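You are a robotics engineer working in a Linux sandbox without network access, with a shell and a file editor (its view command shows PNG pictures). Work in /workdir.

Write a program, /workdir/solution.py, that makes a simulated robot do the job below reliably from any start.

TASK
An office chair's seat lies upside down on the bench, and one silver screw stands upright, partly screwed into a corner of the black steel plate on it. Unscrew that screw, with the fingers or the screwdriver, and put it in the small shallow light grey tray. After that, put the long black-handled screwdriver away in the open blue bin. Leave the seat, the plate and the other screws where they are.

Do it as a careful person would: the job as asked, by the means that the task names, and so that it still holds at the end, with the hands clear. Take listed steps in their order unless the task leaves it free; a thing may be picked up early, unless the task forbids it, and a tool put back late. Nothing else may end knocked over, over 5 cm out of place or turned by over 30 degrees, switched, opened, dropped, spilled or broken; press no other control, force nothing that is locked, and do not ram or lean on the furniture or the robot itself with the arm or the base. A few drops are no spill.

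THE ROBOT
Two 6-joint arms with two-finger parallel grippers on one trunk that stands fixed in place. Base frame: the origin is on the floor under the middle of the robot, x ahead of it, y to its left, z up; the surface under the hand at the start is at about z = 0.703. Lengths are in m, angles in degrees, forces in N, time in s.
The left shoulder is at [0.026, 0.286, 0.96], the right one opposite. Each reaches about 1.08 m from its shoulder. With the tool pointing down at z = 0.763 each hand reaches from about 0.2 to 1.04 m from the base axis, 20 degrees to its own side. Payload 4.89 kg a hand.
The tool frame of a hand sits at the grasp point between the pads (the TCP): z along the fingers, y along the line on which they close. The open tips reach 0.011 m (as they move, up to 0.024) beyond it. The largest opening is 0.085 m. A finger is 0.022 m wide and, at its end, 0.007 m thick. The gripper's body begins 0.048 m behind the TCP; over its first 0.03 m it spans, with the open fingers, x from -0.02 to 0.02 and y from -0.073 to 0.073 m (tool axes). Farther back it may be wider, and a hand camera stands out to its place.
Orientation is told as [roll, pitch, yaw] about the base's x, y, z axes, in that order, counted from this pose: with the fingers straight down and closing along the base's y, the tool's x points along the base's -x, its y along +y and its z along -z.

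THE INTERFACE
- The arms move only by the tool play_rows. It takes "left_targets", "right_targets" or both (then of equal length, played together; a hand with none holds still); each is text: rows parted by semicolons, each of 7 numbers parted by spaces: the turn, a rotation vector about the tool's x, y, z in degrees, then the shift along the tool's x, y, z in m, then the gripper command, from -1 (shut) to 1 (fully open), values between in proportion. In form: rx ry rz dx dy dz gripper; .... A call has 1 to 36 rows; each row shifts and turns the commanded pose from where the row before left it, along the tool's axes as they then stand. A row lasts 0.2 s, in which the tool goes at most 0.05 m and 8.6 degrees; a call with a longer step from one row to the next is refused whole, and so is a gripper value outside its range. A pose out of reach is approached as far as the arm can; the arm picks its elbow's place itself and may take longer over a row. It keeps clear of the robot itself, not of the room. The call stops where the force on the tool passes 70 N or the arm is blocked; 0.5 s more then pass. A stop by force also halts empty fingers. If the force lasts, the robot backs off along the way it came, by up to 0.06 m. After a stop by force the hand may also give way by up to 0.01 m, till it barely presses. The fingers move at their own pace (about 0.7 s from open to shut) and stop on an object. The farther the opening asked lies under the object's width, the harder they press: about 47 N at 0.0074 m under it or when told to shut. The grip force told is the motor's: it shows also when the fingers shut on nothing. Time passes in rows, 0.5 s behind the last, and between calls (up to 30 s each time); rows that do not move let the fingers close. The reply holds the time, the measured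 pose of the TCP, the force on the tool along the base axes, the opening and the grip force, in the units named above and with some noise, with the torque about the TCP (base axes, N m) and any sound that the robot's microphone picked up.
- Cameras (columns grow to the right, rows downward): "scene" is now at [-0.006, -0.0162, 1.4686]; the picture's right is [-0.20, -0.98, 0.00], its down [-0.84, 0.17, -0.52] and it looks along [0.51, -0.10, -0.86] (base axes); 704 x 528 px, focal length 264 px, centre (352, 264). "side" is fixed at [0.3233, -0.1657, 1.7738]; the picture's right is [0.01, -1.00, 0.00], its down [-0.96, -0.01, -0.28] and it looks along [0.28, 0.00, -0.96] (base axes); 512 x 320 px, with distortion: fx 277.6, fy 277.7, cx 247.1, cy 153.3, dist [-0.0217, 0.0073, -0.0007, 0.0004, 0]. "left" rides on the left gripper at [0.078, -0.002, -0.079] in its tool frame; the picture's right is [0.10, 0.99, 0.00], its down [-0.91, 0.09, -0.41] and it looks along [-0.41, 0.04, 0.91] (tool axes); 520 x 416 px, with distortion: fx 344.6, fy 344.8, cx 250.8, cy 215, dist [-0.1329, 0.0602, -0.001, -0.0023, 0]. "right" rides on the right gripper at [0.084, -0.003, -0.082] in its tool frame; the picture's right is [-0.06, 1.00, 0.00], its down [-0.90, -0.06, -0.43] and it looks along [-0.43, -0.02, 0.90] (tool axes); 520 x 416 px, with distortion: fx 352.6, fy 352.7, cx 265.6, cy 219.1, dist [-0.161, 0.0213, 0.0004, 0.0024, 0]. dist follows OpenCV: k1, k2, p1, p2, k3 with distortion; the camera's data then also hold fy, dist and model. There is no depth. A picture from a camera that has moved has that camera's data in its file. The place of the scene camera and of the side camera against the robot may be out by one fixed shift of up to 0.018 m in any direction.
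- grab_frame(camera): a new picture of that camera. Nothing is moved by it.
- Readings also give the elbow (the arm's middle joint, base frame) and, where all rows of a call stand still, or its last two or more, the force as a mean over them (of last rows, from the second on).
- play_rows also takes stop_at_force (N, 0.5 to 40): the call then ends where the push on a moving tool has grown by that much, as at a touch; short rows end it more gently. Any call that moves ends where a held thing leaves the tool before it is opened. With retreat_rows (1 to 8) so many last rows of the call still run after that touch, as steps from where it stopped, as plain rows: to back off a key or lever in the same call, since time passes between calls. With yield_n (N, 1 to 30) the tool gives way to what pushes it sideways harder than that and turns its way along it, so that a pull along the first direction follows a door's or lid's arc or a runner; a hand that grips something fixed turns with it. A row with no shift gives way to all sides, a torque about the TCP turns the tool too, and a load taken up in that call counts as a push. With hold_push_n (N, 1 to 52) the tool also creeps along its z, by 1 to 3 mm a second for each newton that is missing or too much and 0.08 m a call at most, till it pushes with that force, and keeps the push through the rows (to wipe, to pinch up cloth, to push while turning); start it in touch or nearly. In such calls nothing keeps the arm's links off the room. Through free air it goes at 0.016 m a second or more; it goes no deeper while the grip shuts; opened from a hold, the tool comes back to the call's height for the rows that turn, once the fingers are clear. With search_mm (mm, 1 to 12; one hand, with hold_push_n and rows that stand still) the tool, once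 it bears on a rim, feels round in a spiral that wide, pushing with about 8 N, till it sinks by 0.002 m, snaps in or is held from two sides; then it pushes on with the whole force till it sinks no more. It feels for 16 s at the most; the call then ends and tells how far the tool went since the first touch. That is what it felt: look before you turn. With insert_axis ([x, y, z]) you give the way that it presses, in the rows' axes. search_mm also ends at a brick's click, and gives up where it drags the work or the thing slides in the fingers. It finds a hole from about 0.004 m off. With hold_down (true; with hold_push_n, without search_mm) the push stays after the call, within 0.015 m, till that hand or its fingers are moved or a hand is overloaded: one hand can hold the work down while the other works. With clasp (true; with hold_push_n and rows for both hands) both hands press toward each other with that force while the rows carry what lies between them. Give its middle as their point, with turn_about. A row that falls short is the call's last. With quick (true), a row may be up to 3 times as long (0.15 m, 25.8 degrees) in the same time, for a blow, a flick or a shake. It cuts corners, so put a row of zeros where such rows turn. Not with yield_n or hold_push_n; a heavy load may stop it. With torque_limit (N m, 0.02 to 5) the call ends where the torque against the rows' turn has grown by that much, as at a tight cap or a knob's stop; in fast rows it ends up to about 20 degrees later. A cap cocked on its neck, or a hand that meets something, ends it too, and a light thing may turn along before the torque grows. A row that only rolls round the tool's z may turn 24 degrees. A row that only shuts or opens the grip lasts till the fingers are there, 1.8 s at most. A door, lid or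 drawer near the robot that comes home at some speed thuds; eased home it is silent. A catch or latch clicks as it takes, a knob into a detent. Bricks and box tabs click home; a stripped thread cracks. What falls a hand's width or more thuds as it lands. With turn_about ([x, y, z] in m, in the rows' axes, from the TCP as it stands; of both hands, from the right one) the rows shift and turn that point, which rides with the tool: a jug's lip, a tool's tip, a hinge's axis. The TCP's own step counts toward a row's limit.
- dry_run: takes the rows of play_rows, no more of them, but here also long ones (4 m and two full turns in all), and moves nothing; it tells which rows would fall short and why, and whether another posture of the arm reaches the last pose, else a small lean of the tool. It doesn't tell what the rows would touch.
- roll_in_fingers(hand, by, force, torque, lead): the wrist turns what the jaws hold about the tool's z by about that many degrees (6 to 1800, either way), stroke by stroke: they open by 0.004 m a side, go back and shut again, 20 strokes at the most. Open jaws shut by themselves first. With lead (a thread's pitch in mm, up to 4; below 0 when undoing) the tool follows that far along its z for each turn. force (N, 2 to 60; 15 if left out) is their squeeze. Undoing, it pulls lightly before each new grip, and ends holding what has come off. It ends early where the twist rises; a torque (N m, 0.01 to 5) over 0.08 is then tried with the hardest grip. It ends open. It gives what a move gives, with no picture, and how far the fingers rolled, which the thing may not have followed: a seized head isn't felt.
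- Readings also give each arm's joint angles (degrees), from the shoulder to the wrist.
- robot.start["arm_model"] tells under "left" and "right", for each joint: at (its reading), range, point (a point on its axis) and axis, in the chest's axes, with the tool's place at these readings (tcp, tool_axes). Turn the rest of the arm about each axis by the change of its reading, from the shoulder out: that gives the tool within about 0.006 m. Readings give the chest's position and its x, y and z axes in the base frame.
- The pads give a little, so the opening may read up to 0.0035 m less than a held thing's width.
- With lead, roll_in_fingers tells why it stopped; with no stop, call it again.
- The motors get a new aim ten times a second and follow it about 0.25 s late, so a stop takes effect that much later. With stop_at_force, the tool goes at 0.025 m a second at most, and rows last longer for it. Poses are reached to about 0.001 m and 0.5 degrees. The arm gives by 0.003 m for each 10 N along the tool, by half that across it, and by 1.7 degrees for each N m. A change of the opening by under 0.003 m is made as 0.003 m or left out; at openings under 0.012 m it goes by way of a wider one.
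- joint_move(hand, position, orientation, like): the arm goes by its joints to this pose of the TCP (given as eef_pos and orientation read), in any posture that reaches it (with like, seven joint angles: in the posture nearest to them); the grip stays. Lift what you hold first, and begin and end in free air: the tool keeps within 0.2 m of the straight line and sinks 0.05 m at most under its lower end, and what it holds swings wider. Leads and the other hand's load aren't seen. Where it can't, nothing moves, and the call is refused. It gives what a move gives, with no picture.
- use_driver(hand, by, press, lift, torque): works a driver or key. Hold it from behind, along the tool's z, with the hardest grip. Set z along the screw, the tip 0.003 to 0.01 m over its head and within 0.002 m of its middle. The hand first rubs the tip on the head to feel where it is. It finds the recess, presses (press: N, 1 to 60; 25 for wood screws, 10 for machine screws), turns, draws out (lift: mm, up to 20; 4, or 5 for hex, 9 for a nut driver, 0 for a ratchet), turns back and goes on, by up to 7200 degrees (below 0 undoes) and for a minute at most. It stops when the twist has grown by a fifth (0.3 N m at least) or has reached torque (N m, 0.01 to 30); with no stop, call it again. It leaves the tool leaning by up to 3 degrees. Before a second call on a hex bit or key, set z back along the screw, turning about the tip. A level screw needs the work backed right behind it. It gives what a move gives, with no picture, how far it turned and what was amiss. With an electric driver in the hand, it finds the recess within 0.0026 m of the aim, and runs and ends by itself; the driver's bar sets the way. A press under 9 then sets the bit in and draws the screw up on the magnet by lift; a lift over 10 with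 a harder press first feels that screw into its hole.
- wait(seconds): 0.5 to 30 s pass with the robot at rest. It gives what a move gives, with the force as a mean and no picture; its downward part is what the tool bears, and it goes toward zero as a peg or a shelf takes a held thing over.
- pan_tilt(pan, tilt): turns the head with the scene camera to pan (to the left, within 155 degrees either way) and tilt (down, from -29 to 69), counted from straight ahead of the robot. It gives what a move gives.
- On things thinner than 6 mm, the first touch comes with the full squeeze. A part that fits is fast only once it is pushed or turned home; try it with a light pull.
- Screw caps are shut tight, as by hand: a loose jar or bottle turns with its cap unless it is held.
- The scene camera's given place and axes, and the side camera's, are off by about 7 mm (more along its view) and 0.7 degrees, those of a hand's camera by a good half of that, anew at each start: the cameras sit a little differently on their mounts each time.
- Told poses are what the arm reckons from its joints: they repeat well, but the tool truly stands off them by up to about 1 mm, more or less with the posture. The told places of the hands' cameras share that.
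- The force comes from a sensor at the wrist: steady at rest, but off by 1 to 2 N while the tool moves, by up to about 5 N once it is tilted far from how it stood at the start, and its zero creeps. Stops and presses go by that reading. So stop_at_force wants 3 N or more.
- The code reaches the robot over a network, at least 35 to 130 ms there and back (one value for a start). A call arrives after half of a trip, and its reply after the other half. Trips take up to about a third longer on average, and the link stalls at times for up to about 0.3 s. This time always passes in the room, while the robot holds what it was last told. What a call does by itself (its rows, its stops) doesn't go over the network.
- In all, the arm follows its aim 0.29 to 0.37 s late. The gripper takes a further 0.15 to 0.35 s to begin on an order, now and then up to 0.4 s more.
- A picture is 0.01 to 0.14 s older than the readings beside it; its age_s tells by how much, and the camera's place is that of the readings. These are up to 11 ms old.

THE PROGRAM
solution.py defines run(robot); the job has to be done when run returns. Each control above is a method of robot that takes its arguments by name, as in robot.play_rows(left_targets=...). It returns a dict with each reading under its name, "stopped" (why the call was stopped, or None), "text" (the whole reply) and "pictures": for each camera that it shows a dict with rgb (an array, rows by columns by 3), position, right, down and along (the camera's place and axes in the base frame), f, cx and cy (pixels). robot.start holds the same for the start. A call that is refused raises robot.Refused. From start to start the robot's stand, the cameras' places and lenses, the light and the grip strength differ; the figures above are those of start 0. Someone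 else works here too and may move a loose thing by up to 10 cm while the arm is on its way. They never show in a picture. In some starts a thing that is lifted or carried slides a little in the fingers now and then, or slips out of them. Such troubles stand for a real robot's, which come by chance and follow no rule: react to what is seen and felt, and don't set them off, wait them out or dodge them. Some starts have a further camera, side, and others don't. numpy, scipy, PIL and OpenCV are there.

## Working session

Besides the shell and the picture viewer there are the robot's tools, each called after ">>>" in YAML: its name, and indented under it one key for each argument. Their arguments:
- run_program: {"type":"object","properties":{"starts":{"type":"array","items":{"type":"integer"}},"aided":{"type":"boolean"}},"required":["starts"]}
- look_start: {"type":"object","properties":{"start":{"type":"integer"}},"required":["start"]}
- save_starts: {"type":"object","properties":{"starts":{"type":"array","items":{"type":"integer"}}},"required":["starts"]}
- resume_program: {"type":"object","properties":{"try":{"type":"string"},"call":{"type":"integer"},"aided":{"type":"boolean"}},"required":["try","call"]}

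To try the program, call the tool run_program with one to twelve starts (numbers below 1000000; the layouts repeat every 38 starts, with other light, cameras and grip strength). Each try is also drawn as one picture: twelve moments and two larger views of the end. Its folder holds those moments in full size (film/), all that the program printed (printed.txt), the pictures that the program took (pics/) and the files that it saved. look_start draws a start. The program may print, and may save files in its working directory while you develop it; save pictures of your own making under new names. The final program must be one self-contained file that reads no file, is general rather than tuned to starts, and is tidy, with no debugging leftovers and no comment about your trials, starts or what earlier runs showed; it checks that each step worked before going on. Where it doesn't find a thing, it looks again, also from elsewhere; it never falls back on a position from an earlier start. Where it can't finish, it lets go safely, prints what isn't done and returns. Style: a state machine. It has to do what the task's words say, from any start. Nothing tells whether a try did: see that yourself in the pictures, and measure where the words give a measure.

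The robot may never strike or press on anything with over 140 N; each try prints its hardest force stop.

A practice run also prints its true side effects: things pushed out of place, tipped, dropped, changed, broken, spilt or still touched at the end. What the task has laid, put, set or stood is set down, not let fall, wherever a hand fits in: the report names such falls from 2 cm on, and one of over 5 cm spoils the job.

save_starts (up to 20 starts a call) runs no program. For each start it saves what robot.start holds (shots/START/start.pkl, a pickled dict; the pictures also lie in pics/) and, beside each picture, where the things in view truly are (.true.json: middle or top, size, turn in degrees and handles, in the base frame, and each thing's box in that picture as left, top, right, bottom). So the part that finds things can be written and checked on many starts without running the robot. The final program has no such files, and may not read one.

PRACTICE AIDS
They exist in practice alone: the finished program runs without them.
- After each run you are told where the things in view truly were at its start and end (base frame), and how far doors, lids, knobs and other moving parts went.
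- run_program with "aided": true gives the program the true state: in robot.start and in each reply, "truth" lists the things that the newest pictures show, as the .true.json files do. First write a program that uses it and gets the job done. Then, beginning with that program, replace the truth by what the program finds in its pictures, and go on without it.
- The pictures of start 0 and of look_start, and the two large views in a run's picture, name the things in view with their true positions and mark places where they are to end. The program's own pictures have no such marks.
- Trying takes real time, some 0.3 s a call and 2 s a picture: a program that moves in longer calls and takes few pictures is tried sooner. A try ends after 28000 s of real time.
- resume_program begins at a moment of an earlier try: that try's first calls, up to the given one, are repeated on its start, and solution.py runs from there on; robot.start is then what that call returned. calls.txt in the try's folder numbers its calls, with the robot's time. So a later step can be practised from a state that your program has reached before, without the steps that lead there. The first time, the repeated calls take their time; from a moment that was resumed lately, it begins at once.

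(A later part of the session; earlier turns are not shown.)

>>> run_program:
  starts: [25000,25001,25002,25003,25004,25005,25006,25007,25008,25009,25010,25011]

```text
start 25000: the program ran to its end; ended at 259 s after 139 calls; force stops 0; side effects: none; picture: runs/023_start25000/film.png
truly, at the start (base frame, m): long cross-head screwdriver middle [0.884, 0.087, 0.783], turned -171.0 degrees; blue parts bin middle [0.478, -0.042, 0.761], turned -82.0 degrees; tilt tension knob middle [0.921, 0.213, 0.854], turned to 0.0 degrees (shut 0.0, open 720.0); gas lift outer tube middle [1.005, 0.237, 1.087], slid to -0.0 (shut 0.0, open 0.1); gas lift middle [1.005, 0.237, 0.905], turned -90.0 degrees; machine screw middle [0.935, 0.305, 0.775], turned 96.0 degrees; machine screw middle [0.887, 0.151, 0.781], turned -74.0 degrees; tilt housing middle [0.963, 0.225, 0.801], turned to -0.0 degrees (shut 0.0, open 10.0); mobile phone middle [0.598, 0.2, 0.7], turned -145.0 degrees; castor wheel middle [0.659, -0.361, 0.737], turned to -0.0 degrees (shut 0.0, open 360.0); chair tilt mechanism middle [0.982, 0.231, 0.79], turned -74.0 degrees; chair castor middle [0.667, -0.341, 0.72], turned -30.0 degrees; left-hand loop armrest middle [0.65, 0.632, 0.753], turned 112.0 degrees; castor wheel middle [0.659, -0.363, 0.704], turned to 0.1 degrees (shut 0.0, open 360.0); chair seat middle [0.977, 0.229, 0.739], turned -74.0 degrees; castor wheel middle [0.766, -0.359, 0.737], turned to -0.0 degrees (shut 0.0, open 360.0)
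truly, at the end (base frame, m): long cross-head screwdriver middle [0.477, -0.039, 0.713], turned -144.0 degrees; blue parts bin middle [0.478, -0.042, 0.761], turned -82.0 degrees; machine screw middle [0.689, -0.174, 0.704], turned -51.0 degrees; machine screw middle [0.725, -0.134, 0.704], turned -168.0 degrees; machine screw middle [0.717, -0.17, 0.704], turned -76.0 degrees; screw tray middle [0.724, -0.166, 0.706], turned -110.0 degrees; machine screw middle [0.718, -0.197, 0.704], turned -48.0 degrees; machine screw middle [0.748, -0.157, 0.704], turned -13.0 degrees; scrubbing brush middle [0.547, -0.673, 0.737], turned -55.0 degrees; castor wheel middle [0.659, -0.361, 0.737], turned to -0.0 degrees (shut 0.0, open 360.0); chair castor middle [0.667, -0.341, 0.72], turned -30.0 degrees; castor wheel middle [0.659, -0.363, 0.704], turned to 0.1 degrees (shut 0.0, open 360.0); mobile phone middle [0.598, 0.2, 0.7], turned -145.0 degrees; sponge middle [0.549, -0.443, 0.712]; castor wheel middle [0.618, -0.825, 0.799], turned to 0.0 degrees (shut 0.0, open 360.0)
truly, parts that move: tilt tension knob turns from 0 (shut) to 720 (open) degrees: 0 at the start, 0 to 0 on the way, 0 at the end; gas lift outer tube slides from 0 (shut) to 100 (open) mm: -0 at the start, -0 to -0 on the way, -0 at the end; tilt housing turns from 0 (shut) to 10 (open) degrees: -0 at the start, -0 to -0 on the way, -0 at the end; castor wheel turns from 0 (shut) to 360 (open) degrees: -0 at the start, -0 to -0 on the way, -0 at the end; castor wheel turns from 0 (shut) to 360 (open) degrees: 0.1 at the start, 0.1 to 0.1 on the way, 0.1 at the end; castor wheel turns from 0 (shut) to 360 (open) degrees: -0 at the start, -0 to -0 on the way, -0 at the end; castor wheel turns from 0 (shut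) to 360 (open) degrees: 0 at the start, 0 to 0 on the way, 0 at the end; seat height lever turns from 0 (shut) to 9 (open) degrees: -0 at the start, -0 to -0 on the way, -0 at the end
The job is done.

start 25001: the program ran to its end; ended at 259 s after 141 calls; force stops 0; side effects: none; picture: runs/023_start25001/film.png
truly, at the start (base frame, m): long cross-head screwdriver middle [0.873, 0.11, 0.784], turned 170.0 degrees; blue parts bin middle [0.442, -0.031, 0.757], turned -104.0 degrees; tilt tension knob middle [0.895, 0.235, 0.855], turned to 0.0 degrees (shut 0.0, open 720.0); gas lift outer tube middle [0.979, 0.262, 1.087], slid to -0.0 (shut 0.0, open 0.1); machine screw middle [0.863, 0.171, 0.781], turned -72.0 degrees; gas lift middle [0.979, 0.262, 0.906], turned -88.0 degrees; mobile phone middle [0.546, 0.246, 0.701], turned 53.0 degrees; tilt housing middle [0.937, 0.249, 0.802], turned to -0.0 degrees (shut 0.0, open 10.0); machine screw middle [0.906, 0.327, 0.776], turned 97.0 degrees; castor wheel middle [0.651, -0.347, 0.738], turned to -0.0 degrees (shut 0.0, open 360.0); chair tilt mechanism middle [0.956, 0.255, 0.791], turned -72.0 degrees; chair castor middle [0.658, -0.327, 0.72], turned -28.0 degrees; machine screw middle [0.7, -0.188, 0.705], turned -13.0 degrees; machine screw middle [0.704, -0.134, 0.705], turned -130.0 degrees; chair seat middle [0.951, 0.252, 0.74], turned -72.0 degrees; screw tray middle [0.723, -0.161, 0.707], turned -72.0 degrees
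truly, at the end (base frame, m): long cross-head screwdriver middle [0.442, -0.024, 0.713], turned -96.0 degrees; blue parts bin middle [0.442, -0.032, 0.757], turned -104.0 degrees; machine screw middle [0.704, -0.135, 0.705], turned -130.0 degrees; scrubbing brush middle [0.512, -0.616, 0.738], turned -127.0 degrees; machine screw middle [0.7, -0.189, 0.705], turned -13.0 degrees; machine screw middle [0.719, -0.167, 0.705], turned -116.0 degrees; screw tray middle [0.723, -0.161, 0.707], turned -72.0 degrees; machine screw middle [0.737, -0.138, 0.705], turned 25.0 degrees; castor wheel middle [0.651, -0.347, 0.738], turned to -0.0 degrees (shut 0.0, open 360.0); chair castor middle [0.658, -0.327, 0.72], turned -28.0 degrees; machine screw middle [0.738, -0.188, 0.705], turned -10.0 degrees; castor wheel middle [0.625, -0.812, 0.8], turned to 0.0 degrees (shut 0.0, open 360.0); castor wheel middle [0.651, -0.349, 0.705], turned to 0.1 degrees (shut 0.0, open 360.0)
truly, parts that move: tilt tension knob turns from 0 (shut) to 720 (open) degrees: 0 at the start, 0 to 0 on the way, 0 at the end; gas lift outer tube slides from 0 (shut) to 100 (open) mm: -0 at the start, -0 to -0 on the way, -0 at the end; tilt housing turns from 0 (shut) to 10 (open) degrees: -0 at the start, -0 to -0 on the way, -0 at the end; castor wheel turns from 0 (shut) to 360 (open) degrees: -0 at the start, -0 to -0 on the way, 0 at the end; seat height lever turns from 0 (shut) to 9 (open) degrees: -0 at the start, -0 to -0 on the way, -0 at the end; castor wheel turns from 0 (shut) to 360 (open) degrees: 0 at the start, 0 to 0 on the way, 0 at the end; castor wheel turns from 0 (shut) to 360 (open) degrees: -0 at the start, -0 to -0 on the way, -0 at the end; castor wheel turns from 0 (shut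) to 360 (open) degrees: -0 at the start, -0 to -0 on the way, -0 at the end
The job is done.

start 25002: the program ran to its end; ended at 270 s after 140 calls; force stops 0; side effects: none; picture: runs/023_start25002/film.png
truly, at the start (base frame, m): long cross-head screwdriver middle [0.907, 0.051, 0.786], turned 162.0 degrees; blue parts bin middle [0.477, -0.103, 0.763], turned -89.0 degrees; machine screw middle [0.696, -0.198, 0.707], turned -29.0 degrees; castor wheel middle [0.656, -0.376, 0.74], turned to -0.0 degrees (shut 0.0, open 360.0); mobile phone middle [0.633, 0.191, 0.703], turned -4.0 degrees; machine screw middle [0.715, -0.148, 0.707], turned -146.0 degrees; chair castor middle [0.665, -0.357, 0.722], turned -32.0 degrees; screw tray middle [0.726, -0.178, 0.709], turned -88.0 degrees; machine screw middle [0.732, -0.208, 0.707], turned -26.0 degrees
truly, at the end (base frame, m): long cross-head screwdriver middle [0.474, -0.1, 0.715], turned -152.0 degrees; blue parts bin middle [0.477, -0.103, 0.763], turned -89.0 degrees; machine screw middle [0.696, -0.198, 0.707], turned -29.0 degrees; machine screw middle [0.715, -0.148, 0.707], turned -146.0 degrees; machine screw middle [0.722, -0.189, 0.707], turned -46.0 degrees; screw tray middle [0.726, -0.178, 0.709], turned -88.0 degrees; castor wheel middle [0.656, -0.376, 0.74], turned to -0.0 degrees (shut 0.0, open 360.0); machine screw middle [0.733, -0.208, 0.707], turned -26.0 degrees; chair castor middle [0.665, -0.357, 0.722], turned -32.0 degrees; machine screw middle [0.745, -0.16, 0.707], turned 9.0 degrees; scrubbing brush middle [0.507, -0.65, 0.74], turned -48.0 degrees; castor wheel middle [0.656, -0.378, 0.707], turned to 0.1 degrees (shut 0.0, open 360.0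); sponge middle [0.608, -0.445, 0.714]; castor wheel middle [0.763, -0.378, 0.74], turned to -0.0 degrees (shut 0.0, open 360.0); chair castor middle [0.757, -0.358, 0.722], turned 8.0 degrees; castor wheel middle [0.599, -0.839, 0.802], turned to 0.0 degrees (shut 0.0, open 360.0)
truly, parts that move: castor wheel turns from 0 (shut) to 360 (open) degrees: -0 at the start, -0 to -0 on the way, 0 at the end; gas lift outer tube slides from 0 (shut) to 100 (open) mm: -0 at the start, -0 to -0 on the way, -0 at the end; tilt tension knob turns from 0 (shut) to 720 (open) degrees: 0 at the start, 0 to 0 on the way, 0 at the end; tilt housing turns from 0 (shut) to 10 (open) degrees: -0 at the start, -0 to -0 on the way, -0 at the end; seat height lever turns from 0 (shut) to 9 (open) degrees: -0 at the start, -0 to -0 on the way, -0 at the end; castor wheel turns from 0 (shut) to 360 (open) degrees: -0 at the start, -0 to -0 on the way, -0 at the end; castor wheel turns from 0 (shut) to 360 (open) degrees: -0 at the start, -0 to -0 on the way, -0 at the end; castor wheel turns from 0 (shut) to 360 (open) degrees: 0.1 at the start, 0.1 to 0.1 on the way, 0.1 at the end
The job is done.

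start 25003: the program ran to its end; ended at 248 s after 139 calls; force stops 0; side effects: none; picture: runs/023_start25003/film.png
truly, at the start (base frame, m): long cross-head screwdriver middle [0.895, 0.045, 0.781], turned 172.0 degrees; blue parts bin middle [0.459, -0.108, 0.76], turned -77.0 degrees; castor wheel middle [0.648, -0.409, 0.735], turned to -0.0 degrees (shut 0.0, open 360.0); chair castor middle [0.657, -0.39, 0.717], turned -33.0 degrees; castor wheel middle [0.755, -0.414, 0.735], turned to -0.0 degrees (shut 0.0, open 360.0); machine screw middle [0.706, -0.239, 0.702], turned -28.0 degrees; chair castor middle [0.749, -0.393, 0.717], turned 7.0 degrees; machine screw middle [0.742, -0.248, 0.702], turned -25.0 degrees; castor wheel middle [0.648, -0.411, 0.702], turned to 0.1 degrees (shut 0.0, open 360.0); screw tray middle [0.735, -0.218, 0.704], turned -87.0 degrees; machine screw middle [0.724, -0.188, 0.702], turned -145.0 degrees; machine screw middle [0.754, -0.2, 0.702], turned 10.0 degrees; castor wheel middle [0.756, -0.415, 0.702], turned to 0.1 degrees (shut 0.0, open 360.0); flat washer middle [0.792, -0.348, 0.694], turned -121.0 degrees; castor wheel middle [0.912, -0.466, 0.796], turned to 0.0 degrees (shut 0.0, open 360.0); sponge middle [0.544, -0.478, 0.709]
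truly, at the end (base frame, m): long cross-head screwdriver middle [0.454, -0.107, 0.71], turned -139.0 degrees; blue parts bin middle [0.459, -0.108, 0.76], turned -77.0 degrees; machine screw middle [0.706, -0.239, 0.702], turned -28.0 degrees; machine screw middle [0.724, -0.188, 0.702], turned -145.0 degrees; machine screw middle [0.721, -0.219, 0.702], turned -156.0 degrees; screw tray middle [0.735, -0.218, 0.704], turned -87.0 degrees; machine screw middle [0.754, -0.2, 0.702], turned 10.0 degrees; machine screw middle [0.742, -0.248, 0.702], turned -25.0 degrees; castor wheel middle [0.648, -0.409, 0.735], turned to -0.0 degrees (shut 0.0, open 360.0); scrubbing brush middle [0.513, -0.69, 0.735], turned -122.0 degrees; chair castor middle [0.657, -0.39, 0.717], turned -33.0 degrees; castor wheel middle [0.648, -0.411, 0.702], turned to 0.1 degrees (shut 0.0, open 360.0); sponge middle [0.544, -0.478, 0.709]
truly, parts that move: castor wheel turns from 0 (shut) to 360 (open) degrees: -0 at the start, -0 to -0 on the way, -0 at the end; castor wheel turns from 0 (shut) to 360 (open) degrees: -0 at the start, -0 to -0 on the way, -0 at the end; castor wheel turns from 0 (shut) to 360 (open) degrees: 0.1 at the start, 0.1 to 0.1 on the way, 0.1 at the end; castor wheel turns from 0 (shut) to 360 (open) degrees: 0.1 at the start, 0.1 to 0.1 on the way, 0.1 at the end; castor wheel turns from 0 (shut) to 360 (open) degrees: 0 at the start, 0 to 0 on the way, 0 at the end; gas lift outer tube slides from 0 (shut) to 100 (open) mm: -0 at the start, -0 to -0 on the way, -0 at the end; tilt tension knob turns from 0 (shut) to 720 (open) degrees: 0 at the start, 0 to 0 on the way, 0 at the end; tilt housing turns from 0 (shut) to 10 (open) degrees: -0 at the start, -0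 to -0 on the way, -0 at the end
The job is done.

start 25004: the program ran to its end; ended at 247 s after 139 calls; force stops 0; side effects: none; picture: runs/023_start25004/film.png
truly, at the start (base frame, m): long cross-head screwdriver middle [0.888, 0.012, 0.791], turned 175.0 degrees; blue parts bin middle [0.452, -0.129, 0.762], turned -87.0 degrees; mobile phone middle [0.576, 0.22, 0.707], turned 8.0 degrees; castor wheel middle [0.631, -0.414, 0.745], turned to -0.0 degrees (shut 0.0, open 360.0); tilt tension knob middle [0.924, 0.145, 0.862], turned to 0.0 degrees (shut 0.0, open 720.0); chair castor middle [0.64, -0.395, 0.727], turned -33.0 degrees; machine screw middle [0.886, 0.084, 0.788], turned -77.0 degrees
truly, at the end (base frame, m): long cross-head screwdriver middle [0.452, -0.125, 0.72], turned -147.0 degrees; blue parts bin middle [0.452, -0.129, 0.762], turned -87.0 degrees; machine screw middle [0.685, -0.202, 0.712], turned -136.0 degrees; machine screw middle [0.676, -0.255, 0.712], turned -18.0 degrees; machine screw middle [0.692, -0.238, 0.712], turned -147.0 degrees; screw tray middle [0.701, -0.23, 0.714], turned -77.0 degrees; machine screw middle [0.717, -0.209, 0.712], turned 19.0 degrees; castor wheel middle [0.631, -0.414, 0.745], turned to -0.0 degrees (shut 0.0, open 360.0); machine screw middle [0.713, -0.258, 0.712], turned -16.0 degrees; scrubbing brush middle [0.483, -0.657, 0.745], turned -132.0 degrees; chair castor middle [0.64, -0.395, 0.727], turned -33.0 degrees; castor wheel middle [0.63, -0.416, 0.712], turned to 0.1 degrees (shut 0.0, open 360.0); castor wheel middle [0.737, -0.418, 0.745], turned to -0.0 degrees (shut 0.0, open 360.0); chair castor middle [0.732, -0.397, 0.727], turned 7.0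 degrees; sponge middle [0.598, -0.51, 0.719]
truly, parts that move: castor wheel turns from 0 (shut) to 360 (open) degrees: -0 at the start, -0 to -0 on the way, -0 at the end; tilt tension knob turns from 0 (shut) to 720 (open) degrees: 0 at the start, 0 to 0 on the way, 0 at the end; gas lift outer tube slides from 0 (shut) to 100 (open) mm: -0 at the start, -0 to -0 on the way, -0 at the end; tilt housing turns from 0 (shut) to 10 (open) degrees: -0 at the start, -0 to -0 on the way, -0 at the end; seat height lever turns from 0 (shut) to 9 (open) degrees: -0 at the start, -0 to -0 on the way, -0 at the end; castor wheel turns from 0 (shut) to 360 (open) degrees: -0 at the start, -0 to -0 on the way, -0 at the end; castor wheel turns from 0 (shut) to 360 (open) degrees: -0 at the start, -0 to -0 on the way, -0 at the end; castor wheel turns from 0 (shut) to 360 (open) degrees: 0.1 at the start, 0.1 to 0.1 on the way, 0.1 at the end
The job is done.

start 25005: the program ran to its end; ended at 263 s after 138 calls; force stops 0; side effects: none; picture: runs/023_start25005/film.png
truly, at the start (base frame, m): long cross-head screwdriver middle [0.848, 0.15, 0.792], turned -176.0 degrees; blue parts bin middle [0.443, -0.035, 0.765], turned -98.0 degrees; mobile phone middle [0.547, 0.29, 0.709], turned 32.0 degrees; tilt tension knob middle [0.879, 0.264, 0.863], turned to 0.0 degrees (shut 0.0, open 720.0); castor wheel middle [0.64, -0.319, 0.746], turned to -0.0 degrees (shut 0.0, open 360.0); machine screw middle [0.848, 0.2, 0.79], turned -72.0 degrees; chair castor middle [0.647, -0.3, 0.729], turned -28.0 degrees
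truly, at the end (base frame, m): long cross-head screwdriver middle [0.442, -0.032, 0.721], turned -161.0 degrees; blue parts bin middle [0.443, -0.035, 0.765], turned -98.0 degrees; machine screw middle [0.677, -0.1, 0.713], turned -134.0 degrees; machine screw middle [0.67, -0.154, 0.713], turned -17.0 degrees; machine screw middle [0.692, -0.131, 0.713], turned -24.0 degrees; screw tray middle [0.695, -0.128, 0.715], turned -75.0 degrees; machine screw middle [0.71, -0.106, 0.713], turned 21.0 degrees; scrubbing brush middle [0.532, -0.56, 0.746], turned -61.0 degrees; machine screw middle [0.708, -0.156, 0.713], turned -14.0 degrees; castor wheel middle [0.64, -0.319, 0.746], turned to -0.0 degrees (shut 0.0, open 360.0); chair castor middle [0.647, -0.3, 0.729], turned -28.0 degrees; castor wheel middle [0.617, -0.785, 0.808], turned to 0.0 degrees (shut 0.0, open 360.0); castor wheel middle [0.64, -0.321, 0.713], turned to 0.1 degrees (shut 0.0, open 360.0); sponge middle [0.551, -0.378, 0.721]; chair castor middle [0.634, -0.781, 0.786], turned -88.0 degrees; castor wheel middle [0.65, -0.784, 0.808], turned to 0.0 degrees (shut 0.0, open 360.0)
truly, parts that move: tilt tension knob turns from 0 (shut) to 720 (open) degrees: 0 at the start, 0 to 0 on the way, 0 at the end; castor wheel turns from 0 (shut) to 360 (open) degrees: -0 at the start, -0 to -0 on the way, 0 at the end; castor wheel turns from 0 (shut) to 360 (open) degrees: 0 at the start, 0 to 0 on the way, 0 at the end; castor wheel turns from 0 (shut) to 360 (open) degrees: 0 at the start, 0 to 0 on the way, 0 at the end; gas lift outer tube slides from 0 (shut) to 100 (open) mm: -0 at the start, -0 to -0 on the way, -0 at the end; tilt housing turns from 0 (shut) to 10 (open) degrees: -0 at the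 start, -0 to -0 on the way, -0 at the end; seat height lever turns from 0 (shut) to 9 (open) degrees: -0 at the start, -0 to -0 on the way, -0 at the end; castor wheel turns from 0 (shut) to 360 (open) degrees: -0 at the start, -0 to -0 on the way, -0 at the end
The job is done.

start 25006: the program ran to its end; ended at 262 s after 139 calls; force stops 0; side effects: none; picture: runs/023_start25006/film.png
truly, at the start (base frame, m): long cross-head screwdriver middle [0.852, 0.073, 0.789], turned 176.0 degrees; blue parts bin middle [0.44, -0.036, 0.765], turned -105.0 degrees; castor wheel middle [0.603, -0.366, 0.743], turned to -0.0 degrees (shut 0.0, open 360.0); gas lift outer tube middle [0.981, 0.212, 1.092], slid to -0.0 (shut 0.0, open 0.1); chair castor middle [0.612, -0.347, 0.725], turned -33.0 degrees; machine screw middle [0.652, -0.186, 0.71], turned -29.0 degrees; castor wheel middle [0.602, -0.368, 0.71], turned to 0.1 degrees (shut 0.0, open 360.0); tilt tension knob middle [0.895, 0.193, 0.86], turned to 0.0 degrees (shut 0.0, open 720.0); castor wheel middle [0.709, -0.37, 0.743], turned to -0.0 degrees (shut 0.0, open 360.0); machine screw middle [0.688, -0.196, 0.71], turned -27.0 degrees; sponge middle [0.525, -0.453, 0.717]; machine screw middle [0.671, -0.135, 0.71], turned -147.0 degrees; screw tray middle [0.682, -0.166, 0.712], turned -88.0 degrees; chair castor middle [0.704, -0.35, 0.725], turned 7.0 degrees; machine screw middle [0.702, -0.148, 0.71], turned 8.0 degrees; gas lift middle [0.981, 0.212, 0.91], turned -93.0 degrees
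truly, at the end (base frame, m): long cross-head screwdriver middle [0.444, -0.034, 0.718], turned -167.0 degrees; blue parts bin middle [0.44, -0.036, 0.765], turned -105.0 degrees; machine screw middle [0.653, -0.186, 0.71], turned -29.0 degrees; machine screw middle [0.671, -0.136, 0.71], turned -147.0 degrees; machine screw middle [0.682, -0.171, 0.71], turned -56.0 degrees; screw tray middle [0.682, -0.166, 0.712], turned -88.0 degrees; scrubbing brush middle [0.496, -0.67, 0.743], turned -94.0 degrees; machine screw middle [0.702, -0.148, 0.71], turned 8.0 degrees; machine screw middle [0.689, -0.196, 0.71], turned -27.0 degrees; castor wheel middle [0.603, -0.366, 0.743], turned to -0.0 degrees (shut 0.0, open 360.0); castor wheel middle [0.537, -0.828, 0.804], turned to 0.0 degrees (shut 0.0, open 360.0); chair castor middle [0.612, -0.347, 0.725], turned -33.0 degrees; castor wheel middle [0.57, -0.83, 0.804], turned to 0.0 degrees (shut 0.0, open 360.0); chair castor middle [0.554, -0.825, 0.783], turned -93.0 degrees; sponge middle [0.525, -0.453, 0.717]; castor wheel middle [0.602, -0.368, 0.71], turned to 0.1 degrees (shut 0.0, open 360.0)
truly, parts that move: castor wheel turns from 0 (shut) to 360 (open) degrees: -0 at the start, -0 to -0 on the way, -0 at the end; gas lift outer tube slides from 0 (shut) to 100 (open) mm: -0 at the start, -0 to -0 on the way, -0 at the end; castor wheel turns from 0 (shut) to 360 (open) degrees: 0.1 at the start, 0.1 to 0.1 on the way, 0.1 at the end; tilt tension knob turns from 0 (shut) to 720 (open) degrees: 0 at the start, 0 to 0 on the way, 0 at the end; castor wheel turns from 0 (shut) to 360 (open) degrees: -0 at the start, -0 to -0 on the way, -0 at the end; castor wheel turns from 0 (shut) to 360 (open) degrees: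 0 at the start, 0 to 0 on the way, 0 at the end; castor wheel turns from 0 (shut) to 360 (open) degrees: 0 at the start, 0 to 0 on the way, 0 at the end; tilt housing turns from 0 (shut) to 10 (open) degrees: -0 at the start, -0 to -0 on the way, -0 at the end
The job is done.

start 25007: the program ran to its end; ended at 260 s after 139 calls; force stops 0; side effects: none; picture: runs/023_start25007/film.png
truly, at the start (base frame, m): long cross-head screwdriver middle [0.924, 0.049, 0.779], turned -27.0 degrees; blue parts bin middle [0.488, -0.059, 0.756], turned -93.0 degrees; castor wheel middle [0.666, -0.371, 0.732], turned to -0.0 degrees (shut 0.0, open 360.0); chair castor middle [0.675, -0.353, 0.715], turned -36.0 degrees; castor wheel middle [0.665, -0.373, 0.699], turned to 0.1 degrees (shut 0.0, open 360.0); castor wheel middle [0.772, -0.38, 0.732], turned to -0.0 degrees (shut 0.0, open 360.0); chair castor middle [0.767, -0.359, 0.715], turned 4.0 degrees; sponge middle [0.671, -0.486, 0.707]; castor wheel middle [0.773, -0.382, 0.699], turned to 0.1 degrees (shut 0.0, open 360.0); machine screw middle [0.723, -0.198, 0.699], turned -33.0 degrees; machine screw middle [0.758, -0.21, 0.699], turned -30.0 degrees; screw tray middle [0.754, -0.18, 0.702], turned -92.0 degrees; flat washer middle [0.797, -0.414, 0.691], turned -30.0 degrees; machine screw middle [0.745, -0.148, 0.699], turned -150.0 degrees; castor wheel middle [0.927, -0.439, 0.794], turned to 0.0 degrees (shut 0.0, open 360.0); machine screw middle [0.774, -0.163, 0.699], turned 5.0 degrees
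truly, at the end (base frame, m): long cross-head screwdriver middle [0.483, -0.066, 0.707], turned 36.0 degrees; blue parts bin middle [0.488, -0.059, 0.756], turned -93.0 degrees; machine screw middle [0.725, -0.197, 0.699], turned -33.0 degrees; machine screw middle [0.747, -0.147, 0.699], turned -150.0 degrees; machine screw middle [0.746, -0.179, 0.699], turned 100.0 degrees; screw tray middle [0.756, -0.179, 0.702], turned -91.0 degrees; machine screw middle [0.76, -0.209, 0.699], turned -30.0 degrees; castor wheel middle [0.666, -0.371, 0.732], turned to -0.0 degrees (shut 0.0, open 360.0); machine screw middle [0.776, -0.162, 0.699], turned 5.0 degrees; scrubbing brush middle [0.53, -0.664, 0.733], turned -104.0 degrees; chair castor middle [0.675, -0.353, 0.715], turned -36.0 degrees; castor wheel middle [0.665, -0.373, 0.699], turned to 0.1 degrees (shut 0.0, open 360.0); castor wheel middle [0.58, -0.83, 0.795], turned to 0.0 degrees (shut 0.0, open 360.0)
truly, parts that move: castor wheel turns from 0 (shut) to 360 (open) degrees: -0 at the start, -0 to -0 on the way, -0 at the end; castor wheel turns from 0 (shut) to 360 (open) degrees: 0.1 at the start, 0.1 to 0.1 on the way, 0.1 at the end; castor wheel turns from 0 (shut) to 360 (open) degrees: -0 at the start, -0 to -0 on the way, -0 at the end; castor wheel turns from 0 (shut) to 360 (open) degrees: 0.1 at the start, 0.1 to 0.1 on the way, 0.1 at the end; castor wheel turns from 0 (shut) to 360 (open) degrees: 0 at the start, 0 to 0 on the way, 0 at the end; castor wheel turns from 0 (shut) to 360 (open) degrees: 0 at the start, 0 to 0 on the way, 0 at the end; gas lift outer tube slides from 0 (shut) to 100 (open) mm: -0 at the start, -0 to -0 on the way, -0 at the end; tilt tension knob turns from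 0 (shut) to 720 (open) degrees: 0 at the start, 0 to 0 on the way, 0 at the end
The job is done.

start 25008: the program ran to its end; ended at 256 s after 138 calls; force stops 0; side effects: none; picture: runs/023_start25008/film.png
truly, at the start (base frame, m): long cross-head screwdriver middle [0.87, 0.226, 0.792], turned 1.0 degrees; blue parts bin middle [0.447, 0.033, 0.769], turned -102.0 degrees; castor wheel middle [0.679, -0.254, 0.746], turned to -0.0 degrees (shut 0.0, open 360.0); chair castor middle [0.685, -0.234, 0.728], turned -24.0 degrees; castor wheel middle [0.785, -0.241, 0.746], turned to -0.0 degrees (shut 0.0, open 360.0); chair castor middle [0.777, -0.221, 0.728], turned 16.0 degrees; castor wheel middle [0.679, -0.256, 0.713], turned to 0.1 degrees (shut 0.0, open 360.0); sponge middle [0.606, -0.321, 0.72]; castor wheel middle [0.787, -0.242, 0.713], turned to 0.1 degrees (shut 0.0, open 360.0); machine screw middle [0.709, -0.089, 0.713], turned -23.0 degrees; castor wheel middle [0.949, -0.267, 0.807], turned to 0.0 degrees (shut 0.0, open 360.0); machine screw middle [0.746, -0.095, 0.713], turned -20.0 degrees; flat washer middle [0.814, -0.188, 0.705], turned -112.0 degrees; screw tray middle [0.736, -0.066, 0.715], turned -82.0 degrees; chair castor middle [0.965, -0.262, 0.786], turned -84.0 degrees; machine screw middle [0.722, -0.037, 0.713], turned -140.0 degrees
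truly, at the end (base frame, m): long cross-head screwdriver middle [0.441, 0.032, 0.721], turned 28.0 degrees; blue parts bin middle [0.447, 0.033, 0.769], turned -102.0 degrees; machine screw middle [0.709, -0.089, 0.713], turned -23.0 degrees; machine screw middle [0.722, -0.037, 0.713], turned -140.0 degrees; scrubbing brush middle [0.569, -0.542, 0.746], turned -81.0 degrees; machine screw middle [0.731, -0.075, 0.713], turned -37.0 degrees; screw tray middle [0.736, -0.066, 0.715], turned -82.0 degrees; castor wheel middle [0.679, -0.254, 0.746], turned to -0.0 degrees (shut 0.0, open 360.0); chair castor middle [0.685, -0.234, 0.728], turned -24.0 degrees; machine screw middle [0.754, -0.046, 0.713], turned 15.0 degrees; machine screw middle [0.746, -0.095, 0.713], turned -20.0 degrees; castor wheel middle [0.688, -0.72, 0.807], turned to 0.0 degrees (shut 0.0, open 360.0); castor wheel middle [0.679, -0.256, 0.713], turned to 0.1 degrees (shut 0.0, open 360.0)
truly, parts that move: castor wheel turns from 0 (shut) to 360 (open) degrees: -0 at the start, -0 to -0 on the way, -0 at the end; castor wheel turns from 0 (shut) to 360 (open) degrees: -0 at the start, -0 to -0 on the way, -0 at the end; castor wheel turns from 0 (shut) to 360 (open) degrees: 0.1 at the start, 0.1 to 0.1 on the way, 0.1 at the end; castor wheel turns from 0 (shut) to 360 (open) degrees: 0.1 at the start, 0.1 to 0.1 on the way, 0.1 at the end; castor wheel turns from 0 (shut) to 360 (open) degrees: 0 at the start, 0 to 0 on the way, 0 at the end; castor wheel turns from 0 (shut) to 360 (open) degrees: 0 at the start, 0 to 0 on the way, 0 at the end; gas lift outer tube slides from 0 (shut) to 100 (open) mm: -0 at the start, -0 to -0 on the way, -0 at the end; tilt tension knob turns from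 0 (shut) to 720 (open) degrees: 0 at the start, 0 to 0 on the way, 0 at the end
The job is done.

start 25009: the program ran to its end; ended at 275 s after 138 calls; force stops 0; side effects: none; picture: runs/023_start25009/film.png
truly, at the start (base frame, m): long cross-head screwdriver middle [0.848, 0.183, 0.78], turned -27.0 degrees; blue parts bin middle [0.445, 0.037, 0.754], turned -74.0 degrees; mobile phone middle [0.551, 0.345, 0.696], turned 176.0 degrees; castor wheel middle [0.64, -0.275, 0.734], turned to -0.0 degrees (shut 0.0, open 360.0); chair castor middle [0.647, -0.255, 0.716], turned -28.0 degrees; castor wheel middle [0.64, -0.277, 0.701], turned to 0.1 degrees (shut 0.0, open 360.0); machine screw middle [0.68, -0.11, 0.701], turned -29.0 degrees; castor wheel middle [0.747, -0.269, 0.734], turned to -0.0 degrees (shut 0.0, open 360.0)
truly, at the end (base frame, m): long cross-head screwdriver middle [0.443, 0.029, 0.709], turned 46.0 degrees; blue parts bin middle [0.446, 0.037, 0.754], turned -74.0 degrees; machine screw middle [0.698, -0.059, 0.701], turned -146.0 degrees; machine screw middle [0.68, -0.11, 0.701], turned -29.0 degrees; machine screw middle [0.704, -0.096, 0.701], turned -43.0 degrees; screw tray middle [0.709, -0.09, 0.703], turned -88.0 degrees; machine screw middle [0.729, -0.072, 0.701], turned 9.0 degrees; machine screw middle [0.716, -0.12, 0.701], turned -26.0 degrees; scrubbing brush middle [0.511, -0.54, 0.734], turned -49.0 degrees; castor wheel middle [0.618, -0.741, 0.795], turned to 0.0 degrees (shut 0.0, open 360.0); castor wheel middle [0.64, -0.275, 0.734], turned to -0.0 degrees (shut 0.0, open 360.0); chair castor middle [0.647, -0.255, 0.716], turned -28.0 degrees; castor wheel middle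 [0.651, -0.739, 0.795], turned to 0.0 degrees (shut 0.0, open 360.0); chair castor middle [0.635, -0.737, 0.774], turned -88.0 degrees; castor wheel middle [0.64, -0.277, 0.701], turned to 0.1 degrees (shut 0.0, open 360.0)
truly, parts that move: castor wheel turns from 0 (shut) to 360 (open) degrees: -0 at the start, -0 to -0 on the way, -0 at the end; castor wheel turns from 0 (shut) to 360 (open) degrees: 0.1 at the start, 0.1 to 0.1 on the way, 0.1 at the end; castor wheel turns from 0 (shut) to 360 (open) degrees: -0 at the start, -0 to -0 on the way, -0 at the end; castor wheel turns from 0 (shut) to 360 (open) degrees: 0 at the start, 0 to 0 on the way, 0 at the end; castor wheel turns from 0 (shut) to 360 (open) degrees: 0 at the start, 0 to 0 on the way, 0 at the end; gas lift outer tube slides from 0 (shut) to 100 (open) mm: -0 at the start, -0 to -0 on the way, -0 at the end; tilt tension knob turns from 0 (shut) to 720 (open) degrees: 0 at the start, 0 to 0 on the way, 0 at the end; tilt housing turns from 0 (shut) to 10 (open) degrees: -0 at the start, -0 to -0 on the way, -0 at the end
The job is done.

start 25010: the program ran to its end; ended at 258 s after 145 calls; force stops 0; side effects: none; picture: runs/023_start25010/film.png
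truly, at the start (base frame, m): long cross-head screwdriver middle [0.922, 0.097, 0.787], turned 170.0 degrees; blue parts bin middle [0.496, -0.024, 0.765], turned -114.0 degrees; castor wheel middle [0.664, -0.352, 0.74], turned to -0.0 degrees (shut 0.0, open 360.0); chair castor middle [0.673, -0.333, 0.723], turned -35.0 degrees; castor wheel middle [0.664, -0.354, 0.707], turned to 0.1 degrees (shut 0.0, open 360.0); sponge middle [0.571, -0.405, 0.715]; machine screw middle [0.716, -0.201, 0.708], turned -24.0 degrees; castor wheel middle [0.771, -0.358, 0.74], turned to -0.0 degrees (shut 0.0, open 360.0); chair castor middle [0.766, -0.338, 0.723], turned 5.0 degrees; machine screw middle [0.753, -0.207, 0.708], turned -21.0 degrees; machine screw middle [0.73, -0.148, 0.708], turned -141.0 degrees; screw tray middle [0.744, -0.178, 0.71], turned -82.0 degrees; tilt tension knob middle [0.971, 0.199, 0.858], turned to 0.0 degrees (shut 0.0, open 720.0); mobile phone middle [0.646, 0.194, 0.703], turned 51.0 degrees; machine screw middle [0.762, -0.158, 0.708], turned 14.0 degrees; castor wheel middle [0.772, -0.36, 0.707], turned to 0.1 degrees (shut 0.0, open 360.0)
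truly, at the end (base frame, m): long cross-head screwdriver middle [0.496, -0.022, 0.716], turned -176.0 degrees; blue parts bin middle [0.496, -0.024, 0.765], turned -114.0 degrees; scrubbing brush middle [0.504, -0.578, 0.741], turned -114.0 degrees; machine screw middle [0.731, -0.149, 0.708], turned -141.0 degrees; machine screw middle [0.717, -0.201, 0.708], turned -24.0 degrees; machine screw middle [0.737, -0.18, 0.708], turned -114.0 degrees; screw tray middle [0.744, -0.178, 0.71], turned -82.0 degrees; machine screw middle [0.762, -0.159, 0.708], turned 14.0 degrees; castor wheel middle [0.664, -0.352, 0.74], turned to -0.0 degrees (shut 0.0, open 360.0); machine screw middle [0.753, -0.207, 0.708], turned -21.0 degrees; chair castor middle [0.673, -0.333, 0.723], turned -35.0 degrees; castor wheel middle [0.586, -0.811, 0.802], turned to 0.0 degrees (shut 0.0, open 360.0); chair castor middle [0.603, -0.809, 0.78], turned -95.0 degrees; castor wheel middle [0.619, -0.814, 0.802], turned to 0.0 degrees (shut 0.0, open 360.0); castor wheel middle [0.664, -0.354, 0.707], turned to 0.1 degrees (shut 0.0, open 360.0)
truly, parts that move: castor wheel turns from 0 (shut) to 360 (open) degrees: -0 at the start, -0 to -0 on the way, -0 at the end; castor wheel turns from 0 (shut) to 360 (open) degrees: 0.1 at the start, 0.1 to 0.1 on the way, 0.1 at the end; castor wheel turns from 0 (shut) to 360 (open) degrees: -0 at the start, -0 to -0 on the way, -0 at the end; tilt tension knob turns from 0 (shut) to 720 (open) degrees: 0 at the start, 0 to 0 on the way, 0 at the end; castor wheel turns from 0 (shut) to 360 (open) degrees: 0.1 at the start, 0.1 to 0.1 on the way, 0.1 at the end; gas lift outer tube slides from 0 (shut) to 100 (open) mm: -0 at the start, -0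 to -0 on the way, -0 at the end; castor wheel turns from 0 (shut) to 360 (open) degrees: 0 at the start, 0 to 0 on the way, 0 at the end; castor wheel turns from 0 (shut) to 360 (open) degrees: 0 at the start, 0 to 0 on the way, 0 at the end
The job is done.

start 25011: the program ran to its end; ended at 272 s after 141 calls; force stops 0; side effects: none; picture: runs/023_start25011/film.png
truly, at the start (base frame, m): long cross-head screwdriver middle [0.875, 0.093, 0.786], turned 4.0 degrees; blue parts bin middle [0.463, -0.058, 0.765], turned -94.0 degrees; mobile phone middle [0.561, 0.247, 0.702], turned -9.0 degrees; machine screw middle [0.671, -0.17, 0.707], turned -43.0 degrees; castor wheel middle [0.638, -0.345, 0.74], turned to -0.0 degrees (shut 0.0, open 360.0); machine screw middle [0.701, -0.125, 0.707], turned -160.0 degrees; chair castor middle [0.646, -0.325, 0.722], turned -32.0 degrees; machine screw middle [0.704, -0.188, 0.707], turned -40.0 degrees; screw tray middle [0.704, -0.157, 0.709], turned -101.0 degrees; machine screw middle [0.727, -0.144, 0.707], turned -5.0 degrees; tilt tension knob middle [0.918, 0.221, 0.857], turned to 0.0 degrees (shut 0.0, open 720.0)
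truly, at the end (base frame, m): long cross-head screwdriver middle [0.461, -0.061, 0.715], turned 28.0 degrees; blue parts bin middle [0.464, -0.057, 0.765], turned -93.0 degrees; machine screw middle [0.671, -0.17, 0.707], turned -43.0 degrees; machine screw middle [0.701, -0.125, 0.707], turned -160.0 degrees; machine screw middle [0.702, -0.162, 0.707], turned -55.0 degrees; screw tray middle [0.704, -0.157, 0.709], turned -101.0 degrees; scrubbing brush middle [0.485, -0.613, 0.74], turned -143.0 degrees; machine screw middle [0.704, -0.188, 0.707], turned -40.0 degrees; castor wheel middle [0.638, -0.345, 0.74], turned to -0.0 degrees (shut 0.0, open 360.0); machine screw middle [0.727, -0.144, 0.707], turned -5.0 degrees; chair castor middle [0.646, -0.325, 0.722], turned -32.0 degrees; castor wheel middle [0.583, -0.807, 0.801], turned to 0.0 degrees (shut 0.0, open 360.0); castor wheel middle [0.638, -0.347, 0.707], turned to 0.1 degrees (shut 0.0, open 360.0); castor wheel middle [0.616, -0.808, 0.801], turned to 0.0 degrees (shut 0.0, open 360.0); chair castor middle [0.599, -0.804, 0.78], turned -92.0 degrees; sponge middle [0.531, -0.436, 0.714]
truly, parts that move: castor wheel turns from 0 (shut) to 360 (open) degrees: -0 at the start, -0 to -0 on the way, 0 at the end; tilt tension knob turns from 0 (shut) to 720 (open) degrees: 0 at the start, 0 to 0 on the way, 0 at the end; castor wheel turns from 0 (shut) to 360 (open) degrees: 0 at the start, 0 to 0 on the way, 0 at the end; castor wheel turns from 0 (shut) to 360 (open) degrees: 0 at the start, 0 to 0 on the way, 0 at the end; gas lift outer tube slides from 0 (shut) to 100 (open) mm: -0 at the start, -0 to -0 on the way, -0 at the end; tilt housing turns from 0 (shut) to 10 (open) degrees: -0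 at the start, -0 to -0 on the way, -0 at the end; seat height lever turns from 0 (shut) to 9 (open) degrees: -0 at the start, -0 to -0 on the way, -0 at the end; castor wheel turns from 0 (shut) to 360 (open) degrees: -0 at the start, -0 to -0 on the way, -0 at the end
The job is done.
```

View /workdir/runs/023_start25001/film.png

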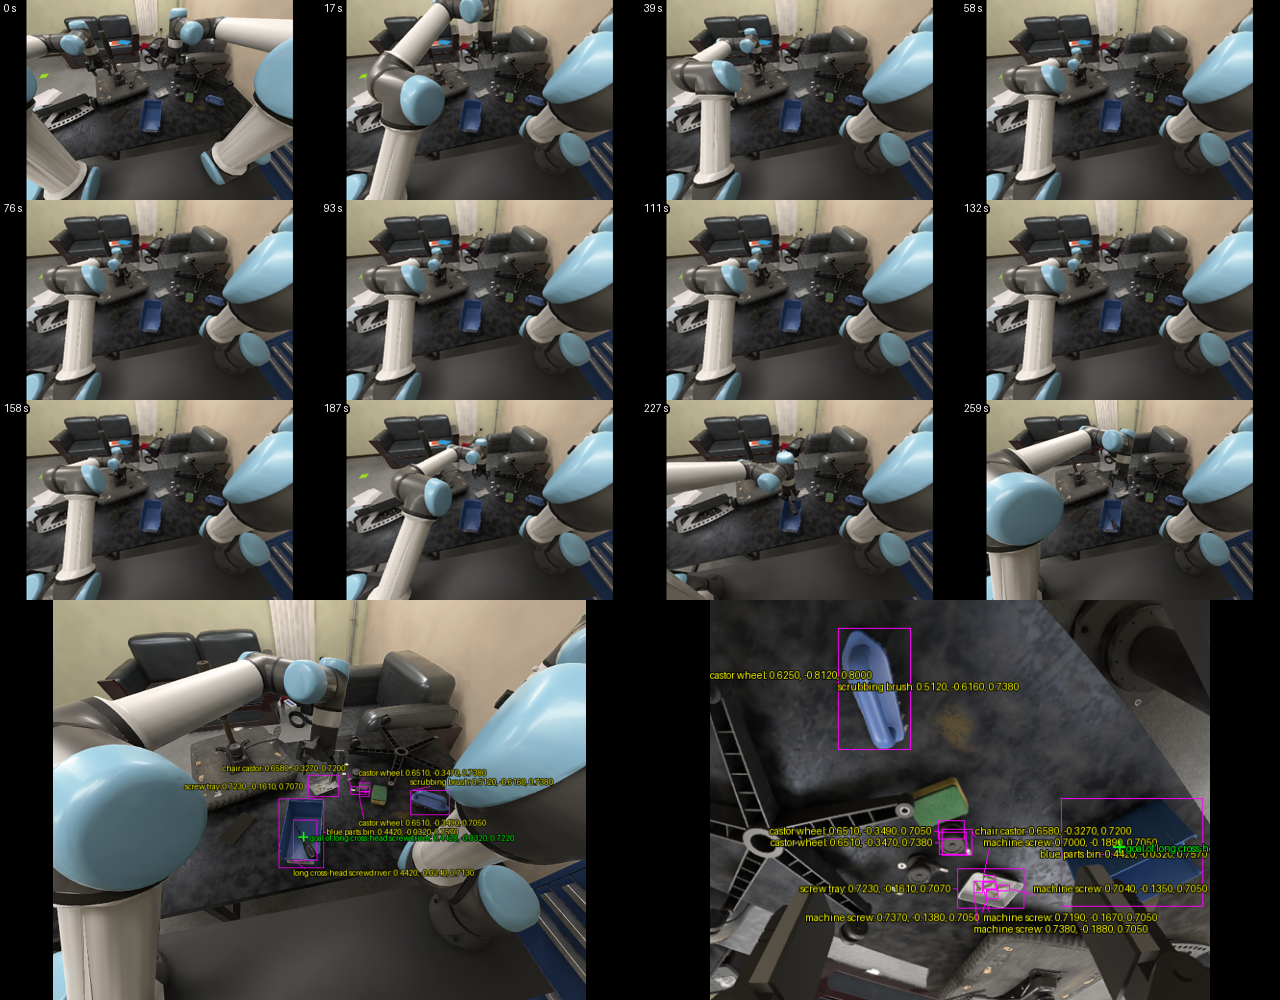

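```bash
cd /workdir/runs; for s in 25001 25002 25010 25011; do echo == $s; tail -n 34 023_start$s/calls.txt | cut -c1-170 | grep -v grab_frame | tail -n 16; done; ls 023_start25001 023_start25001/pics | head -60
```

```text
== 25001
122 217.2 s play_rows
123 218.3 s play_rows
124 219.8 s play_rows
125 221.9 s play_rows
126 226.5 s play_rows
127 228.3 s play_rows
129 237.6 s play_rows
130 238.8 s play_rows
131 240.5 s play_rows
132 242.6 s play_rows
133 249.4 s play_rows
134 251.6 s play_rows
135 253.1 s play_rows
137 255.3 s play_rows
139 257.9 s play_rows
141 259.2 s play_rows
== 25002
120 224.4 s play_rows
122 228.6 s play_rows
123 230.3 s play_rows
124 232.5 s play_rows
125 237.1 s play_rows
126 239.0 s play_rows
128 248.1 s play_rows
129 249.3 s play_rows
130 251.4 s play_rows
131 253.2 s play_rows
132 260.0 s play_rows
133 262.1 s play_rows
134 263.7 s play_rows
136 265.8 s play_rows
138 268.3 s play_rows
140 269.6 s play_rows
== 25010
125 212.5 s play_rows
126 215.7 s play_rows
128 219.8 s play_rows
129 221.3 s play_rows
130 223.3 s play_rows
131 227.8 s play_rows
132 229.7 s play_rows
134 239.0 s play_rows
135 240.1 s play_rows
136 241.5 s play_rows
137 248.2 s play_rows
138 250.5 s play_rows
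139 252.1 s play_rows
141 254.2 s play_rows
143 256.7 s play_rows
145 258.0 s play_rows
== 25011
122 230.2 s play_rows
123 231.7 s play_rows
124 233.9 s play_rows
125 238.5 s play_rows
126 240.4 s play_rows
128 249.6 s play_rows
129 250.7 s play_rows
130 252.5 s play_rows
131 253.7 s play_rows
132 255.0 s play_rows
133 261.7 s play_rows
134 263.9 s play_rows
135 265.7 s play_rows
137 267.9 s play_rows
139 270.5 s play_rows
141 272.0 s play_rows
023_start25001:
calls.txt
film
film.png
pics
printed.txt
solution.py

023_start25001/pics:
000_left.json
000_left.png
000_right.json
000_right.png
000_scene.json
000_scene.png
000_side.json
000_side.png
004_left.json
004_left.png
006_left.json
006_left.png
008_left.json
008_left.png
011_left.json
011_left.png
013_left.json
013_left.png
016_left.json
016_left.png
018_left.json
018_left.png
021_left.json
021_left.png
025_left.json
025_left.png
030_left.json
030_left.png
032_left.json
032_left.png
035_left.json
035_left.png
037_left.json
037_left.png
117_left.json
117_left.png
121_left.json
121_left.png
132_left.json
132_left.png
134_left.json
134_left.png
136_left.json
136_left.png
138_left.json
138_left.png
141_left.json
141_left.png
143_left.json
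143_left.png
145_left.json
```

```bash
cd /workdir && python - <<'EOF'
import glob,cv2,numpy as np
ims=[]
for d in sorted(glob.glob('runs/023_*')):
    p=sorted(glob.glob(d+'/pics/*_left.png'))
    im=cv2.resize(cv2.imread(p[-3]),(390,312));cv2.putText(im,d[-5:],(5,20),0,.6,(0,255,255),2);ims.append(im)
cv2.imwrite('v/end023.png',np.vstack([np.hstack(ims[i:i+4]) for i in (0,4,8)]))
EOF
cmp solution.py runs/023_start25000/solution.py && echo same; grep -n "#" solution.py | cut -c1-150
```

```text
same
23:# ---------------------------------------------------------------- geometry
98:# ---------------------------------------------------------------- cameras
270:# ---------------------------------------------------------------- finding things
281:# One side of the screwdriver's outline from its tip to near its butt, counted from its middle.
286:# An open box: the middle of its rim, the yaw of its length, and its size at the rim.
472:        # A geometric mean, so that every stretch of the outline has to show.
529:# ---------------------------------------------------------------- arms
610:            # Rows are relative, so the reckoned aim is drawn back toward the reading whenever the hand is free.
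668:# ---------------------------------------------------------------- planning
725:# ---------------------------------------------------------------- the job
727:# Overlapping views that cover the bench within the working arm's reach: (x, y, distance, yaw, lean).
771:    # -------- helpers
874:    # -------- states: the screw
885:        # A plain bench may show too few features to be measured, while the seat's fabric shows many.
921:        # Housing and knob stand on the corner's diagonal, and the gas column farther on to one side of it.
1037:            # With nothing changed, the screw may have fallen back into its hole.
1042:        # The pads are wider than the head, so each try puts their spare width on the other side of it.
1056:    # -------- states: the screwdriver
1145:            # A handle that has sagged in the fingers lands first; a firmer push levels it.
```

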